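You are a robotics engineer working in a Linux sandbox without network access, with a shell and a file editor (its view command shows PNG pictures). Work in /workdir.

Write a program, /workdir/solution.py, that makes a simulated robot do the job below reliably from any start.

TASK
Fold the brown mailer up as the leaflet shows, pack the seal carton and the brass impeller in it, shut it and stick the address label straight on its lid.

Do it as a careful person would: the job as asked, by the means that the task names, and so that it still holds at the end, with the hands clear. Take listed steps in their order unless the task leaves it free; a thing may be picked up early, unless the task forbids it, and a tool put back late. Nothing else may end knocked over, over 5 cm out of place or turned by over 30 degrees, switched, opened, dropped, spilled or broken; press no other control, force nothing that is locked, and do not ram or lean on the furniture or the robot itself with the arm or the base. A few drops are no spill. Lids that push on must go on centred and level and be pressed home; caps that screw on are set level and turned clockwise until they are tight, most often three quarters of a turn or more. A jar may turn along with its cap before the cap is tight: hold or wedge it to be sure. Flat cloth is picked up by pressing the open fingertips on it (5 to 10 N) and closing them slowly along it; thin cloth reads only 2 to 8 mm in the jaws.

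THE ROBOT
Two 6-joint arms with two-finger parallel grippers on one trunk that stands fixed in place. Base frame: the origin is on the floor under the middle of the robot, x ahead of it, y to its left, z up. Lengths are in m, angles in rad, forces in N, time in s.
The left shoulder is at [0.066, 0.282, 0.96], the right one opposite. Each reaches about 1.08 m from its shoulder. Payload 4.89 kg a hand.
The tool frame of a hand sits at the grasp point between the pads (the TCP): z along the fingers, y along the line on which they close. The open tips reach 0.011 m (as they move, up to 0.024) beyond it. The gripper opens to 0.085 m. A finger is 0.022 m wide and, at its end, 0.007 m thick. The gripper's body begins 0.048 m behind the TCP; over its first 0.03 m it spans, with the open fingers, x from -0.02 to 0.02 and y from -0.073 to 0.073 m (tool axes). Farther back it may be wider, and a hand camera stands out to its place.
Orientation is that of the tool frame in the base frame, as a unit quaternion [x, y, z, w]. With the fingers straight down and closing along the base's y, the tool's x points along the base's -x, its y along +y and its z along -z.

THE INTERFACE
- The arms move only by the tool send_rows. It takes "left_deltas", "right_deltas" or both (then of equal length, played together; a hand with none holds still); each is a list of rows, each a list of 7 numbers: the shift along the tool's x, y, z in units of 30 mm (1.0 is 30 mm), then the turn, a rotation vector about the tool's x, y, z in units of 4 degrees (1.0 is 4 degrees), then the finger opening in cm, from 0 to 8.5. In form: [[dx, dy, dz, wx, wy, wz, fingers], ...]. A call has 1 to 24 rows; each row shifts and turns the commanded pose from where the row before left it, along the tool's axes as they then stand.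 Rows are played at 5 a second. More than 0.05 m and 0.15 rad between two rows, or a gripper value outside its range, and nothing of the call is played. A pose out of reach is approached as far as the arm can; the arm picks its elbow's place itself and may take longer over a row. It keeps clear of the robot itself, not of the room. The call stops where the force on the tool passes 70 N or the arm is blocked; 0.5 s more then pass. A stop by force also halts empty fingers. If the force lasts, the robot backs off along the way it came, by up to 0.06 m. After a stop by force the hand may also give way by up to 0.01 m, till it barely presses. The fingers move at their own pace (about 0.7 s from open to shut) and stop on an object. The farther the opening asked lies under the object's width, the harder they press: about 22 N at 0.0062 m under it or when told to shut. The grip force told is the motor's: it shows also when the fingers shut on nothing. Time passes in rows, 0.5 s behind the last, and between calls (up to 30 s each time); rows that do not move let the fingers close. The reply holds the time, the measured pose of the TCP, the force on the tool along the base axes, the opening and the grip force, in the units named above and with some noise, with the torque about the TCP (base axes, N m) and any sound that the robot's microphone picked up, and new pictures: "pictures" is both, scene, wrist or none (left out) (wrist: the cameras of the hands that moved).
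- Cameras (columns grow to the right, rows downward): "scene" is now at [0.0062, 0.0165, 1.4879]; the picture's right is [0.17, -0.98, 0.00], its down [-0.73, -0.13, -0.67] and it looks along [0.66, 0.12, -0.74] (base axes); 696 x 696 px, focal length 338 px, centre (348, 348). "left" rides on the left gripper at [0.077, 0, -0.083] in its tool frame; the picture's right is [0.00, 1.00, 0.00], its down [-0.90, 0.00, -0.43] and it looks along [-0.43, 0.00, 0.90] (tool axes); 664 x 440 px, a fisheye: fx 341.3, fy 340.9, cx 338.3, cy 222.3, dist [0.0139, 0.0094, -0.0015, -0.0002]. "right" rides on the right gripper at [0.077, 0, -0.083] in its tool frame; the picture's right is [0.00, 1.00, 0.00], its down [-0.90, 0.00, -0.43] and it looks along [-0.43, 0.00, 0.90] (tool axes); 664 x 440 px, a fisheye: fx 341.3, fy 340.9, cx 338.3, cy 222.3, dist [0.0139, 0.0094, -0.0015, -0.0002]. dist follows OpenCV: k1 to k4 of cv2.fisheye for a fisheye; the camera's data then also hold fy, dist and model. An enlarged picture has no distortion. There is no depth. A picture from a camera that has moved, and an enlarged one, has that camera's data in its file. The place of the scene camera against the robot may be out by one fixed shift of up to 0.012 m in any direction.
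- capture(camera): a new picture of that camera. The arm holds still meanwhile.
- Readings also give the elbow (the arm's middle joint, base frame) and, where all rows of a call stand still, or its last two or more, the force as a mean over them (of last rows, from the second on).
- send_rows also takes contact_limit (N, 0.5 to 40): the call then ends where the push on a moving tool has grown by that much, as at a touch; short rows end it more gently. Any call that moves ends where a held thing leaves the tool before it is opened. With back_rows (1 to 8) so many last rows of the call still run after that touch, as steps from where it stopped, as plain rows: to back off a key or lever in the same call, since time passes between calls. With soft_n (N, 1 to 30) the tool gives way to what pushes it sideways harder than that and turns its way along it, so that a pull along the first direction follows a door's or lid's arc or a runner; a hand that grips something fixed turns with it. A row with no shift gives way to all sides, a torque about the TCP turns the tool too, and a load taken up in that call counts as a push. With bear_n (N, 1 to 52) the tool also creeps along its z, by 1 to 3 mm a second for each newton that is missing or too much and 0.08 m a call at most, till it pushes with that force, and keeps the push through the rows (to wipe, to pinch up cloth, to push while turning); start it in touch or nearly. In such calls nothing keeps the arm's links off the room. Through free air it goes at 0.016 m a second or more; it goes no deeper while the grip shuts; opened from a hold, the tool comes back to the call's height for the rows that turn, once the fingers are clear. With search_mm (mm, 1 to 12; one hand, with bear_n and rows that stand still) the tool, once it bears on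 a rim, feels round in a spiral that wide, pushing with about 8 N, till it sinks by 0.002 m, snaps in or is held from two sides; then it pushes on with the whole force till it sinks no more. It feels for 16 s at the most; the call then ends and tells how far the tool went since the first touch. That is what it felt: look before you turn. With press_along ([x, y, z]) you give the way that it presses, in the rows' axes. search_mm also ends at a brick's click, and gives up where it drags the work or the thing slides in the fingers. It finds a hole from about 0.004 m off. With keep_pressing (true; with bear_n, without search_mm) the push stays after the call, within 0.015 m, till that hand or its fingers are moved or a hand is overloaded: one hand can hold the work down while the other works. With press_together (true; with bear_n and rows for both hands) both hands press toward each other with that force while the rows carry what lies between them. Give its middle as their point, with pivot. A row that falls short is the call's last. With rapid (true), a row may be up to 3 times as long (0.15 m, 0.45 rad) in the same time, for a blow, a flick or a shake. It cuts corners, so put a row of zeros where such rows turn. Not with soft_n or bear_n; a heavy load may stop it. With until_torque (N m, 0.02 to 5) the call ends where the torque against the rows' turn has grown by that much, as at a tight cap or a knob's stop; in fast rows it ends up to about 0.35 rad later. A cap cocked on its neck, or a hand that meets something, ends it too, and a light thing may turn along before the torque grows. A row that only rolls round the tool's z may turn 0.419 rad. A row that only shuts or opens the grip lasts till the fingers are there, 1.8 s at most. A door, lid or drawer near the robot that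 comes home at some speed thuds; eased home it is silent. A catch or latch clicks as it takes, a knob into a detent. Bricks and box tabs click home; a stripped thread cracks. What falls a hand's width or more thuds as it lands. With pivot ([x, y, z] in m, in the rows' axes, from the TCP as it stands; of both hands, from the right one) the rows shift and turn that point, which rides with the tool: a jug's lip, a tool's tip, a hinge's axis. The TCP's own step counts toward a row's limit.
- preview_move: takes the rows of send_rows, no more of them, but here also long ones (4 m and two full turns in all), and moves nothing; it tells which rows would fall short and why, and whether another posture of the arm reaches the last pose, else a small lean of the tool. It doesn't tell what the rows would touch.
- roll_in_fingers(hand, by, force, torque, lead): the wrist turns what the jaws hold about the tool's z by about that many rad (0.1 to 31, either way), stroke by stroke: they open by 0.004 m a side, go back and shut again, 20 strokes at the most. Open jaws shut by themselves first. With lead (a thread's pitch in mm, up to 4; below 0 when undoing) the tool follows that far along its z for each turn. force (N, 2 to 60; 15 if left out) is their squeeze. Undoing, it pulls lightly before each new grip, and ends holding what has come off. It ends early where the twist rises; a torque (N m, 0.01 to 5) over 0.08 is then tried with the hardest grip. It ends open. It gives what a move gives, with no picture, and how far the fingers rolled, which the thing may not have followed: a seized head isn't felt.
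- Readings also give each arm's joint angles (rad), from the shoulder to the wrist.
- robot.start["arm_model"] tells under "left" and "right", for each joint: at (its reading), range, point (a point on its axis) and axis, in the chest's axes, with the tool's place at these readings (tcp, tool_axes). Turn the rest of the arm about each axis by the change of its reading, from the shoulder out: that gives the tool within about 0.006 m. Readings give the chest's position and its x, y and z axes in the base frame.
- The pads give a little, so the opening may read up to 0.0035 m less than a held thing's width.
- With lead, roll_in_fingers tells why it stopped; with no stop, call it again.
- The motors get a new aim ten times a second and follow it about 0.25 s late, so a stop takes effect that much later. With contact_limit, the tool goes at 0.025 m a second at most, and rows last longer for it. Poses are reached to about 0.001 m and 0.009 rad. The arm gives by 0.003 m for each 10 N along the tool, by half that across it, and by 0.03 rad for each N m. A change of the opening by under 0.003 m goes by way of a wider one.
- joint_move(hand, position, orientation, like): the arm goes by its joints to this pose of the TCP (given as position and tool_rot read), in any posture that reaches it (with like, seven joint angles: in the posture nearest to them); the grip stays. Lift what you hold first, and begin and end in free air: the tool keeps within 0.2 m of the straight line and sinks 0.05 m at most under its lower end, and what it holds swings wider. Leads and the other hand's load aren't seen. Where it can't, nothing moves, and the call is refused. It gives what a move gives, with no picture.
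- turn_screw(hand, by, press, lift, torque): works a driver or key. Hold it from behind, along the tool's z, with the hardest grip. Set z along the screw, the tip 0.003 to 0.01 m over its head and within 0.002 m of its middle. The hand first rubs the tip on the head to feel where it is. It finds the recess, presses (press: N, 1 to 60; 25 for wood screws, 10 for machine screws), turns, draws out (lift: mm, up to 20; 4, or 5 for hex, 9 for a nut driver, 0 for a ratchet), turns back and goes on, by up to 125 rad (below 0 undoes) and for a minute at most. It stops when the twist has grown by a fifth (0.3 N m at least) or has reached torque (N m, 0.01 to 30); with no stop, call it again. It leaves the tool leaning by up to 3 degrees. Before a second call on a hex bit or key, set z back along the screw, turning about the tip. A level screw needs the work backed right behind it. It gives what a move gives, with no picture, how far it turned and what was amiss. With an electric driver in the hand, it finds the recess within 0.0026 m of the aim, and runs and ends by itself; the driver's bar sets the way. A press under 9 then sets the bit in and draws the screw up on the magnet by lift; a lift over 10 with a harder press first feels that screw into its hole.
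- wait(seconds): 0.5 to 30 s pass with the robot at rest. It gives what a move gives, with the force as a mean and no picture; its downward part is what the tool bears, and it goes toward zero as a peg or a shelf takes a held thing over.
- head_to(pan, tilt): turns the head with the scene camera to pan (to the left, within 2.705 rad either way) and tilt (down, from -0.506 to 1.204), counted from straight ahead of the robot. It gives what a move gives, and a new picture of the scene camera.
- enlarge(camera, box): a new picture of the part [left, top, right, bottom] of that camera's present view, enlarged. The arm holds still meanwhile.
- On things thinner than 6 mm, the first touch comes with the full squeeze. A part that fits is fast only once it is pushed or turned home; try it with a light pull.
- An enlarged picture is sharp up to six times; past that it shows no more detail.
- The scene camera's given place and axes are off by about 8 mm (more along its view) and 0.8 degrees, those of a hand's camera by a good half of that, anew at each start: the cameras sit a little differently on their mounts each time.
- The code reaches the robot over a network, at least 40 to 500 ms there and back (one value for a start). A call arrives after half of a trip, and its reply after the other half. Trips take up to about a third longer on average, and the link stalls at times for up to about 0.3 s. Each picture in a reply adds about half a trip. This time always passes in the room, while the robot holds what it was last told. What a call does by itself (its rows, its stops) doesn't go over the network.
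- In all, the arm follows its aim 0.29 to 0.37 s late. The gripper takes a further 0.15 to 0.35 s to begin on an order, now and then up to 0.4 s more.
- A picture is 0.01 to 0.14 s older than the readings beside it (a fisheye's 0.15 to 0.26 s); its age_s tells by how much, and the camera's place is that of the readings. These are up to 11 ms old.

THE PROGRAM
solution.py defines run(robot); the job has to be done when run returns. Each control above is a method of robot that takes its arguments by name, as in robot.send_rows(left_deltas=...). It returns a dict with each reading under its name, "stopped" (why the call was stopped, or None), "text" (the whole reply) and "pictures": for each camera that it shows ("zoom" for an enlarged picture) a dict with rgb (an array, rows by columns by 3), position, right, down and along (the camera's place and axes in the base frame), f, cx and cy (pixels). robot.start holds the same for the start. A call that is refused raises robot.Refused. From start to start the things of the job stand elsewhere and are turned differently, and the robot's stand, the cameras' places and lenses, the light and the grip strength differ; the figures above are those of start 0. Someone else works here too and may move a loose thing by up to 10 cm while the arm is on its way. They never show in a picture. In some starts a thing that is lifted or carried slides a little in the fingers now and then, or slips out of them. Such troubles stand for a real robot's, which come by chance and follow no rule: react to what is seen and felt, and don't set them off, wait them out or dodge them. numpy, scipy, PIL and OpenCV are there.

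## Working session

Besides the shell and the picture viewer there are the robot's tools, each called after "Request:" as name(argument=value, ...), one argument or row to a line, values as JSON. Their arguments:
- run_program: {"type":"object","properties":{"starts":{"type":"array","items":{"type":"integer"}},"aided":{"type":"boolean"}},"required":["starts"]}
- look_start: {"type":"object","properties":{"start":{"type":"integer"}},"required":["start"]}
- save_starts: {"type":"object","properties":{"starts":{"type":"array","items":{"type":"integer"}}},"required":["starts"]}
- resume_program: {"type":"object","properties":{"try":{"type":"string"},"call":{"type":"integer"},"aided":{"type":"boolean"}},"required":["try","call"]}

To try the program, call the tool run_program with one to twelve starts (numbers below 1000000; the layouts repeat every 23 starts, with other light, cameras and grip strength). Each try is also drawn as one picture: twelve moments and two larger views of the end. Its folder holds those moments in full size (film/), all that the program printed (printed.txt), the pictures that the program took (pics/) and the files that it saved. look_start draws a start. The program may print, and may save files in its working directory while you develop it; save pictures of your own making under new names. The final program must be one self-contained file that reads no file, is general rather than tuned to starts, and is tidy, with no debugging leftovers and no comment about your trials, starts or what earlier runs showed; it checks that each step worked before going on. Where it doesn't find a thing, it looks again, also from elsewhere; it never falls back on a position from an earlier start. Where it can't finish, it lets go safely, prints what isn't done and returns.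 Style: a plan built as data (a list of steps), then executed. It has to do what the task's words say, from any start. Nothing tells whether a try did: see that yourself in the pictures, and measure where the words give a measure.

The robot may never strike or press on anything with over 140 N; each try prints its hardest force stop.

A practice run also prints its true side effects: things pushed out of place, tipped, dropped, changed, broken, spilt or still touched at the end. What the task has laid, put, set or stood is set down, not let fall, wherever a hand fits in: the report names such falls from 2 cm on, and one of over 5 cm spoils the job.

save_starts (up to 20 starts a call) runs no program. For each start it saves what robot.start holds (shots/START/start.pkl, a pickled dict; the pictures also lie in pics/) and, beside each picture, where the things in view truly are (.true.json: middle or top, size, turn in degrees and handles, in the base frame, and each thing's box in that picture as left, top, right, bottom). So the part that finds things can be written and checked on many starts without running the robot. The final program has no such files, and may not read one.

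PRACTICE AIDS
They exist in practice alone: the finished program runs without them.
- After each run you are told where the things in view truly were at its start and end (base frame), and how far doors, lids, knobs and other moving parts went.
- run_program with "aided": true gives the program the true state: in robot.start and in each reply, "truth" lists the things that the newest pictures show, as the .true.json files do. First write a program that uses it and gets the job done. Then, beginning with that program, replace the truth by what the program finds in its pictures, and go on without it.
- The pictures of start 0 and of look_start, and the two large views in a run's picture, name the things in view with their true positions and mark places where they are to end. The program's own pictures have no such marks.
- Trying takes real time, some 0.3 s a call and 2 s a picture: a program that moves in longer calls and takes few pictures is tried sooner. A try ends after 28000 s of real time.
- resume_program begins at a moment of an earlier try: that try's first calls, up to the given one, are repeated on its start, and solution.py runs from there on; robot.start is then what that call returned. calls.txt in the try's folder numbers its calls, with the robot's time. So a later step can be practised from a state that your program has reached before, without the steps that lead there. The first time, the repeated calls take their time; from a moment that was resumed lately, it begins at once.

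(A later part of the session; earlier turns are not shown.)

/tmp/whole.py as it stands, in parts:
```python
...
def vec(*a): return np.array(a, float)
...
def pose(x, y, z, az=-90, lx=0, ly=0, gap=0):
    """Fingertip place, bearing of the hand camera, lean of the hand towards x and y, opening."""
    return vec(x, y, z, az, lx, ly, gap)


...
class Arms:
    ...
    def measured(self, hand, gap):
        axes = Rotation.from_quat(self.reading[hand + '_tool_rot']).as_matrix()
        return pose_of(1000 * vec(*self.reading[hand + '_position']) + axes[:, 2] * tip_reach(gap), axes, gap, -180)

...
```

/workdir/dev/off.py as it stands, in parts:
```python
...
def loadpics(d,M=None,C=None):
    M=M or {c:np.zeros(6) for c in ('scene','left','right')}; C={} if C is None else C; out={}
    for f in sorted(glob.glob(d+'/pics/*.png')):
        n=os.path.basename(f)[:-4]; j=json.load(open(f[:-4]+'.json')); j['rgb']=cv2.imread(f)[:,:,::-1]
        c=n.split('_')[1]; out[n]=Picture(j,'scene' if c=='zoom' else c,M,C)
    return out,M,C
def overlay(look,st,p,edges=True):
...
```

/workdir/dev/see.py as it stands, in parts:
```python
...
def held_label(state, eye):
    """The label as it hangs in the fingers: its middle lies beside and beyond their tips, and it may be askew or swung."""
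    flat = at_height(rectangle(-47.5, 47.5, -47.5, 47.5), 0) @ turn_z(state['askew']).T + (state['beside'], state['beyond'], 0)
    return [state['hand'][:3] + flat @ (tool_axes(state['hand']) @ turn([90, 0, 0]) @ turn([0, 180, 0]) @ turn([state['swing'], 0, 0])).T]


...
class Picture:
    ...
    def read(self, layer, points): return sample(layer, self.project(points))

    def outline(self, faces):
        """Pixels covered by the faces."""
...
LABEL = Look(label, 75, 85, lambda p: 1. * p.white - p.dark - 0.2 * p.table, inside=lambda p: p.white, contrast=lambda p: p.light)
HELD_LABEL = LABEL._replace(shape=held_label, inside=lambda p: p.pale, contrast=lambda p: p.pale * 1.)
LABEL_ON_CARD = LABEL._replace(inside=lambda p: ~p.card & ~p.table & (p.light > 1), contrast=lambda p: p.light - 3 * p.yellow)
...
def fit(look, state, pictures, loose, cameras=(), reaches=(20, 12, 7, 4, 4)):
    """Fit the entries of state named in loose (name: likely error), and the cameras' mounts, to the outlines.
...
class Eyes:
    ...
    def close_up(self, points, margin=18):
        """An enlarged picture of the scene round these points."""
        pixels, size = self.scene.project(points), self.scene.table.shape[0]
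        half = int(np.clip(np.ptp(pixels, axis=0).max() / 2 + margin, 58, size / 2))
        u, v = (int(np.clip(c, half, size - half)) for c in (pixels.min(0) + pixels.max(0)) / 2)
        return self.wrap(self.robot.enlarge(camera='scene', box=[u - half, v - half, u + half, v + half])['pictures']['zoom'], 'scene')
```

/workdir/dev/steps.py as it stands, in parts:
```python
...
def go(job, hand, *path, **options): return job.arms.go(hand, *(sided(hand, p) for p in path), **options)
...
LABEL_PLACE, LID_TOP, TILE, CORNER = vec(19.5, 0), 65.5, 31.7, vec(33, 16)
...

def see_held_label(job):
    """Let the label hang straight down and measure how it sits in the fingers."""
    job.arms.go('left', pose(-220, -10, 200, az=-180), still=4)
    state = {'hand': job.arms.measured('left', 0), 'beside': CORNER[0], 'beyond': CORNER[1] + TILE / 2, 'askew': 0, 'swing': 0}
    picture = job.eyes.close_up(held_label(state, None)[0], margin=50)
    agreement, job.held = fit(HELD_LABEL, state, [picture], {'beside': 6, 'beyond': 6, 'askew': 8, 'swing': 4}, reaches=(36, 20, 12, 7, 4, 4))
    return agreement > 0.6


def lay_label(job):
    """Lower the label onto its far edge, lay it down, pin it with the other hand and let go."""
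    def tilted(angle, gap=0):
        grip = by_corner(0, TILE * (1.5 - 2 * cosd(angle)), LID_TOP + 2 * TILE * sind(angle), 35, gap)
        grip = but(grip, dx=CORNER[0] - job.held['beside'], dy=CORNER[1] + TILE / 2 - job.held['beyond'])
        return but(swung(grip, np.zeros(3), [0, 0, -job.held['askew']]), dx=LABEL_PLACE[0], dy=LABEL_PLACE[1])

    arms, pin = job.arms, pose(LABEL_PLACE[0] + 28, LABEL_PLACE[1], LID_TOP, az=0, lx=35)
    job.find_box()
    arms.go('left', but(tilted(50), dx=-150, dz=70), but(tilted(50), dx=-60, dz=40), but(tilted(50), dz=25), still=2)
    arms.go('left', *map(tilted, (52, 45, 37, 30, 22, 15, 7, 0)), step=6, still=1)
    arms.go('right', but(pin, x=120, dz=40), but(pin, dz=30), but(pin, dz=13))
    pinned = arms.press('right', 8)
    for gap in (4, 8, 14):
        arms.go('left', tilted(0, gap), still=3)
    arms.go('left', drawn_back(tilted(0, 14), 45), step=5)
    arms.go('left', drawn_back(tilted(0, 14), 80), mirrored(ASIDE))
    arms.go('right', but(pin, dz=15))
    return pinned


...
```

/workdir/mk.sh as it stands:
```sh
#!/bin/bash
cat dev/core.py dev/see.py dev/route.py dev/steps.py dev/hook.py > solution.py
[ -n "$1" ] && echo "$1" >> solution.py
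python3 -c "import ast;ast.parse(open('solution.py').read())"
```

View /tmp/a.png

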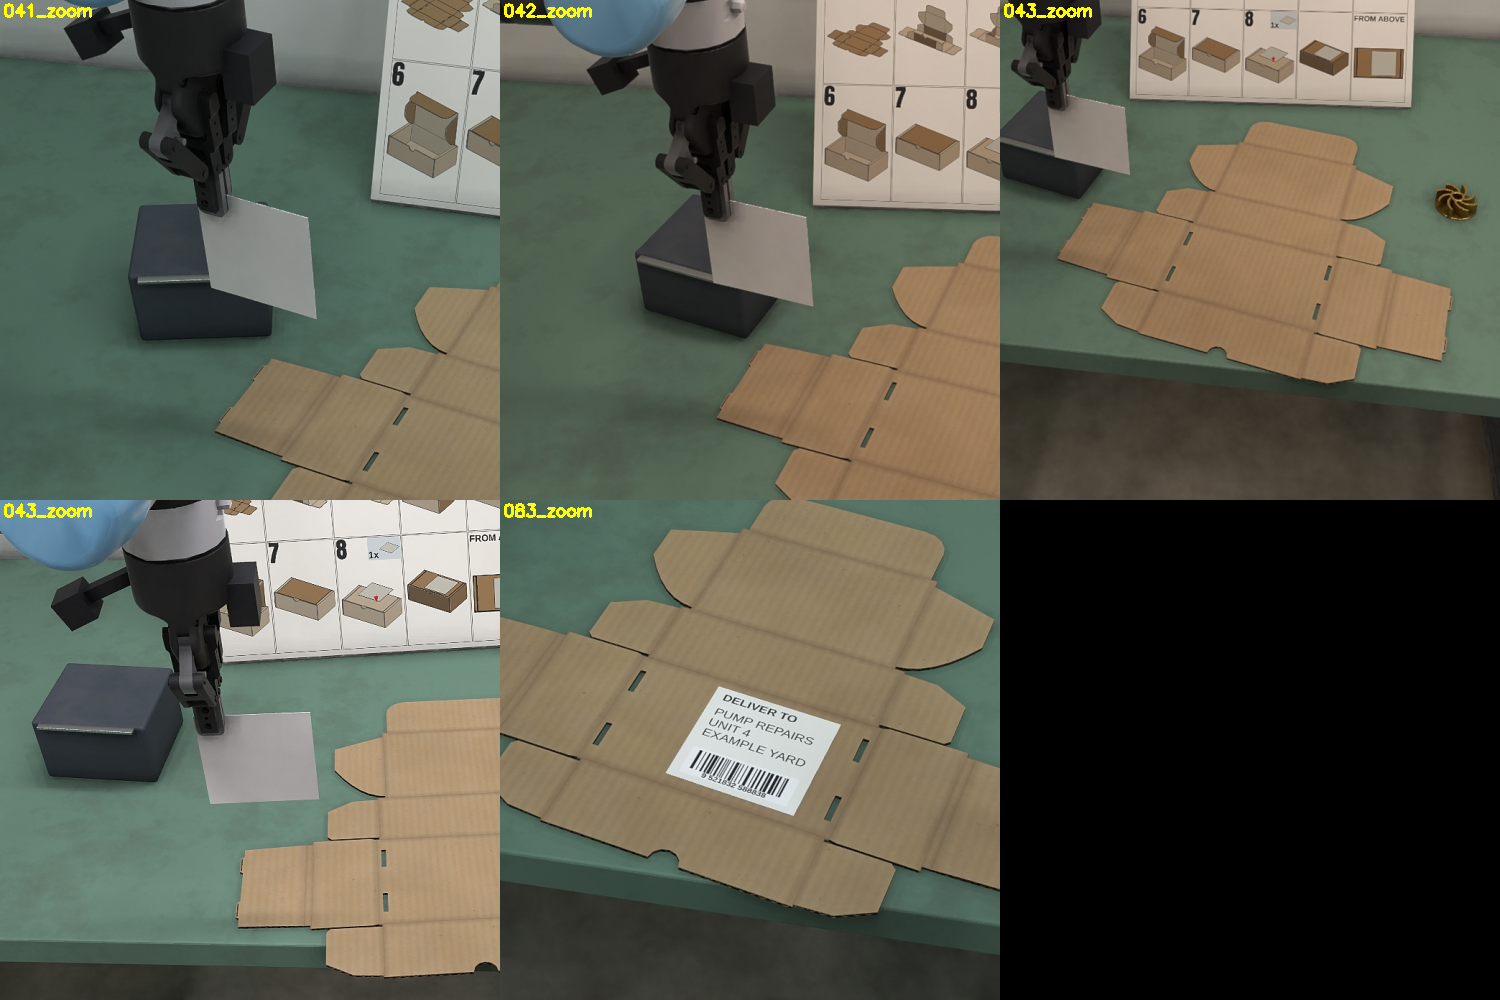

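```bash
cd /workdir && cat dev/off.py; grep -n "c3[3-5] " runs/048_start12/log.txt; cat runs/048_start12/states.txt | cut -c1-900
```

```text
import pickle,sys,time,glob,json,os
sys.path.insert(0,'/workdir/dev')
from lay import things
exec(open('/workdir/dev/core.py').read()+open('/workdir/dev/see.py').read())
np.set_printoptions(precision=1,suppress=True,linewidth=200)
def loadpics(d,M=None,C=None):
    M=M or {c:np.zeros(6) for c in ('scene','left','right')}; C={} if C is None else C; out={}
    for f in sorted(glob.glob(d+'/pics/*.png')):
        n=os.path.basename(f)[:-4]; j=json.load(open(f[:-4]+'.json')); j['rgb']=cv2.imread(f)[:,:,::-1]
        c=n.split('_')[1]; out[n]=Picture(j,'scene' if c=='zoom' else c,M,C)
    return out,M,C
def overlay(look,st,p,edges=True):
    im=np.ascontiguousarray(p.data['rgb'][:,:,::-1])
    for f in look.shape(st,p.place()[0]):
        rim=np.linspace(f,np.roll(f,-1,0),4,endpoint=False,axis=1).reshape(-1,3)
        cv2.polylines(im,[np.round(p.project(rim)*8).astype(np.int32)],True,(0,255,255),1,cv2.LINE_AA,3)
    if edges and look.inside:
        mix,n,seen,_=seen_edges(look,st,p,4); P=p.project(mix@np.vstack(look.shape(st,p.place()[0]))); r=seen-(P*n).sum(1)
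        for q,k in zip(P+n*r[:,None],r): cv2.circle(im,tuple(np.round(q).astype(int)),2,(255,0,0) if abs(k)<1.5 else (0,0,255),-1)
    return im
def fine_truth(T):
    "pose of a flat blank from all its panels' centres"
    C={'':(0,0),' front wall':(0,-87.95),' back wall':(0,87.95),' lid':(0,174.2),' tuck flap':(0,256.5)}
    for n,s in (('right',1),('left',-1)):
        for k,(x,y) in {'front ear':(115.8,-88),'back ear':(115.8,88),'lid wing':(108,172),'outer wall':(124.75,0),'wall top':(159.75,0),'inner wall':(194.7,0)}.items(): C[f' {n} {k}']=(s*x,y)
    A=np.array([C[k] for k in C if 'brown mailer'+k in T]); B=np.array([T['brown mailer'+k]['centre'][:2] for k in C if 'brown mailer'+k in T])*1000
    a,b=A-A.mean(0),B-B.mean(0); th=np.degrees(np.arctan2((a[:,0]*b[:,1]-a[:,1]*b[:,0]).sum(),(a*b).sum())); R=turn_z(th)[:2,:2]
    return vec(*(B.mean(0)-R@A.mean(0)),th+90),np.abs(b-a@R.T).max()
31:      c33 L[-33.2 -29.5 204. ] F[ 0.7 -0.2 -0.3] g0.5 
32:      c34 L[-220.7  -10.5  201.8] F[ 0.2 -0.4 -0.1] g0.5 
34:21 peel_label: False c35 t66
(21, 14, 0, {'box': {'x': 740.5, 'y': -11.97, 'yaw': 5.7}, 'places': {'c': {'x': 833.0, 'y': -347.0, 'yaw': -4.0, 'z': 75.0}, 'i': {'x': 913.0, 'y': -221.0, 'yaw': 0.0, 'z': 75.0}, 'l': {'x': 886.04, 'y': 384.89, 'yaw': -2.46, 'z': 75.0}}, 'mounts': {'scene': [7.238, 7.77, 17.289, -0.486, 0.071, 0.121], 'left': [-2.938, -1.821, 13.461, -0.319, 0.11, 0.094], 'right': [2.932, -0.028, -3.191, 0.005, -0.009, -0.251]}, 'colours': {'scene': [108.117, 136.594, 122.052], 'left': [116.099, 139.453, 123.344], 'right': [127.112, 161.384, 148.177]}, 'target': {'left': [642.063, 269.648, 940.0, -164.303, -11.44, 13.933, 0.0], 'right': [699.635, -307.488, 940.0, -184.303, -8.462, -15.919, 0.0]}, 'edge': [650.606, 0.0, 0.231], 'frame': [740.503, -11.972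, 5.697]})
(21, 35, 1, {'box': {'x': 740.5, 'y': -11.97, 'yaw': 5.7}, 'places': {'c': {'x': 833.0, 'y': -347.0, 'yaw': -4.0, 'z': 75.0}, 'i': {'x': 913.0, 'y': -221.0, 'yaw': 0.0, 'z': 75.0}, 'l': {'x': 889.1, 'y': 385.79, 'yaw': -3.77, 'z': 75.0}}, 'mounts': {'scene': [7.238, 7.77, 17.289, -0.486, 0.071, 0.121], 'left': [-2.938, -1.821, 13.461, -0.319, 0.11, 0.094], 'right': [2.932, -0.028, -3.191, 0.005, -0.009, -0.251]}, 'colours': {'scene': [108.117, 136.594, 122.052], 'left': [116.099, 139.453, 123.344], 'right': [127.112, 161.384, 148.177]}, 'target': {'left': [708.715, 205.949, 940.0, -264.303, 0.0, 0.0, 0.0], 'right': [699.635, -307.488, 940.0, -184.303, -8.462, -15.919, 0.0]}, 'edge': [650.606, 0.0, 0.231], 'frame': [740.503, -11.972, 5.697]})
```

```bash
cd /workdir && cat > dev/th1.py <<'E'
exec(open('/workdir/dev/off.py').read())
ims=[]
for s,n in ((0,'041_zoom'),(9,'042_zoom'),(12,'043_zoom')):
    d=f'/workdir/runs/048_start{s}'
    S=eval(open(d+'/states.txt').read().split('\n')[1])[3]
    P,M,C=loadpics(d,{k:vec(*v) for k,v in S['mounts'].items()},{k:vec(*v) for k,v in S['colours'].items()})
    p=P[n]; hand=vec(*S['target']['left'])
    st={'hand':hand,'beside':33,'beyond':32,'askew':0,'swing':0}
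    q,st=fit(HELD_LABEL,st,[p],{'beside': 6, 'beyond': 6, 'askew': 8, 'swing': 4}, reaches=(36, 20, 12, 7, 4, 4))
    print(q,st)
    m=p.outline(held_label(st,None))>0
    rgb=np.asarray(p.data['rgb'],float)/C['scene']
    print(np.median(np.log(rgb[m]/rgb[m][:,1:2]),axis=0).round(2).tolist(),np.median(rgb[m][:,1]),[ (k,round(float(getattr(p,k)[m].mean()),2)) for k in ('table','card','white','dark','pale')])
    a=overlay(HELD_LABEL,st,p); b=np.dstack([p.pale*255,p.table*255,p.card*255]).astype(np.uint8)
    ims.append(np.vstack([a,b]))
cv2.imwrite('/tmp/a.png',cv2.resize(np.hstack(ims),None,fx=.75,fy=.75,interpolation=cv2.INTER_AREA))
E
python3 dev/th1.py
```

```text
0.725 {'hand': array([ 764.7,  316.6,  940. , -283.3,    0. ,    0. ,    0. ]), 'beside': np.float64(33.891465764072336), 'beyond': np.float64(31.142901074631762), 'askew': np.float64(0.3936542467826624), 'swing': np.float64(0.14427641045642614)}
[0.25, 0.0, 0.11] 1.188389184815589 [('table', 0.01), ('card', 0.0), ('white', 0.84), ('dark', 0.06), ('pale', 0.93)]
0.6 {'hand': array([ 764.7,  291.2,  940. , -281.5,    0. ,    0. ,    0. ]), 'beside': np.float64(34.48256251145478), 'beyond': np.float64(28.791439987492257), 'askew': np.float64(0.5794481387317043), 'swing': np.float64(-0.21970662011630837)}
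[0.25, 0.0, 0.11] 1.2452947669317636 [('table', 0.01), ('card', 0.0), ('white', 0.83), ('dark', 0.07), ('pale', 0.92)]
0.325 {'hand': array([ 708.7,  205.9,  940. , -264.3,    0. ,    0. ,    0. ]), 'beside': np.float64(32.807147570424306), 'beyond': np.float64(32.593153344901765), 'askew': np.float64(0.14917707167801), 'swing': np.float64(-0.6762286486286965)}
[nan, nan, nan] 1.156712593525338 [('table', 0.01), ('card', 0.0), ('white', 0.79), ('dark', 0.06), ('pale', 0.93)]/workdir/dev/th1.py:13: RuntimeWarning: divide by zero encountered in log
  print(np.median(np.log(rgb[m]/rgb[m][:,1:2]),axis=0).round(2).tolist(),np.median(rgb[m][:,1]),[ (k,round(float(getattr(p,k)[m].mean()),2)) for k in ('table','card','white','dark','pale')])
/workdir/dev/th1.py:13: RuntimeWarning: divide by zero encountered in divide
  print(np.median(np.log(rgb[m]/rgb[m][:,1:2]),axis=0).round(2).tolist(),np.median(rgb[m][:,1]),[ (k,round(float(getattr(p,k)[m].mean()),2)) for k in ('table','card','white','dark','pale')])
/workdir/dev/th1.py:13: RuntimeWarning: invalid value encountered in divide
  print(np.median(np.log(rgb[m]/rgb[m][:,1:2]),axis=0).round(2).tolist(),np.median(rgb[m][:,1]),[ (k,round(float(getattr(p,k)[m].mean()),2)) for k in ('table','card','white','dark','pale')])
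```

View /tmp/a.png

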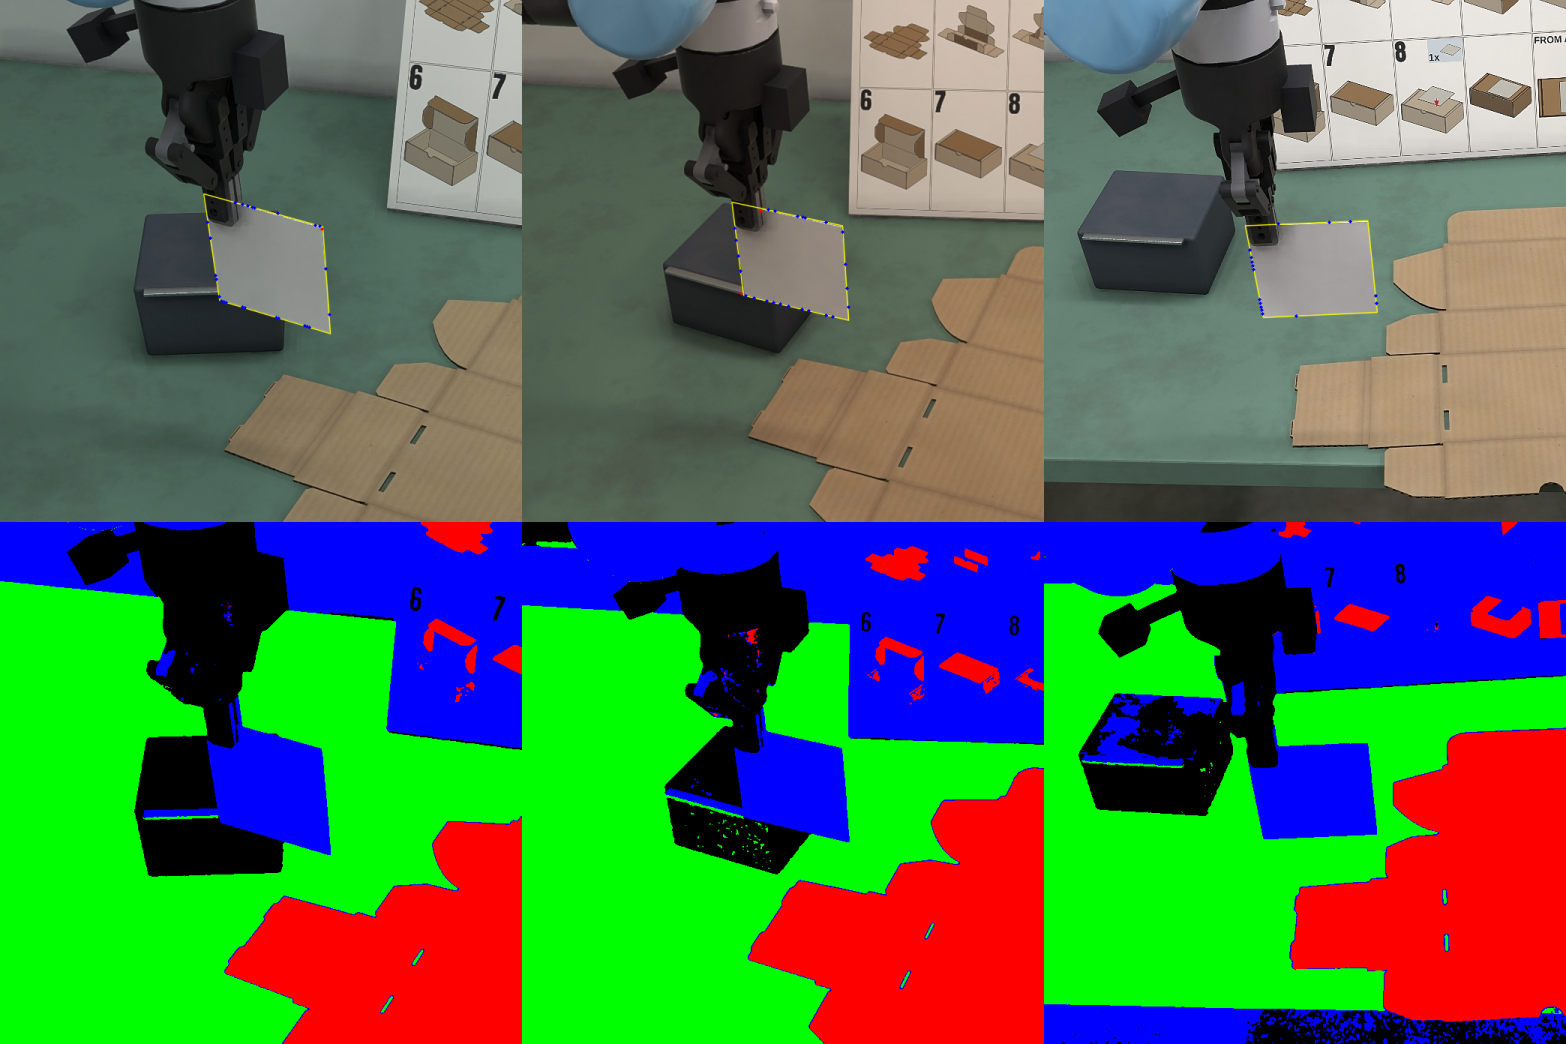

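```bash
cd /workdir && python3 - <<'E'
import re
p='dev/see.py'; s=open(p).read()
s=s.replace("HELD_LABEL = LABEL._replace(shape=held_label, inside=lambda p: p.pale, contrast=lambda p: p.pale * 1.)",
"HELD_LABEL = LABEL._replace(shape=held_label, inside=lambda p: p.pale & (p.light > 0.8),\n                            contrast=lambda p: cv2.GaussianBlur(1. * (p.pale & (p.light > 0.8)), (0, 0), 1.5))")
open(p,'w').write(s)
p='dev/steps.py'; s=open(p).read()
old=s[s.index("def see_held_label(job):"):s.index("def lay_label(job):")]
new='''def see_held_label(job):
    """Let the label hang straight down and measure how it sits in the fingers."""
    job.arms.go('left', pose(-220, -30, 165, az=-180), still=4)
    job.held = {'hand': job.arms.measured('left', 0), 'beside': CORNER[0], 'beyond': CORNER[1] + TILE / 2, 'askew': 0, 'swing': 0}
    picture = job.eyes.close_up(held_label(job.held, None)[0], margin=50)
    agreement, seen = fit(HELD_LABEL, job.held, [picture], {'beside': 6, 'beyond': 6, 'askew': 8, 'swing': 4}, reaches=(36, 20, 12, 7, 4, 4))
    if agreement > 0.6:
        job.held = seen
    return picture.pale[picture.outline(held_label(job.held, None)) > 0].mean() > 0.5


'''
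s=s.replace(old,new); open(p,'w').write(s)
E
python3 dev/th1.py 2>/dev/null | cut -c1-250; ./mk.sh
```

```text
0.9938271604938271 {'hand': array([ 764.7,  316.6,  940. , -283.3,    0. ,    0. ,    0. ]), 'beside': np.float64(33.958745072050704), 'beyond': np.float64(31.128494345120878), 'askew': np.float64(0.2865549787154469), 'swing': np.float64(0.4445887970
[0.25, 0.0, 0.11] 1.188389184815589 [('table', 0.01), ('card', 0.0), ('white', 0.84), ('dark', 0.06), ('pale', 0.93)]
0.9876543209876543 {'hand': array([ 764.7,  291.2,  940. , -281.5,    0. ,    0. ,    0. ]), 'beside': np.float64(34.855903732360694), 'beyond': np.float64(28.814248074442094), 'askew': np.float64(0.5454817844034915), 'swing': np.float64(0.1317812395
[0.25, 0.0, 0.11] 1.2452947669317636 [('table', 0.01), ('card', 0.0), ('white', 0.83), ('dark', 0.06), ('pale', 0.93)]
1.0 {'hand': array([ 708.7,  205.9,  940. , -264.3,    0. ,    0. ,    0. ]), 'beside': np.float64(32.8641218438895), 'beyond': np.float64(32.50885221071962), 'askew': np.float64(0.1939923778398788), 'swing': np.float64(-0.7387296914682302)}
[nan, nan, nan] 1.156712593525338 [('table', 0.02), ('card', 0.0), ('white', 0.79), ('dark', 0.06), ('pale', 0.93)]
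```

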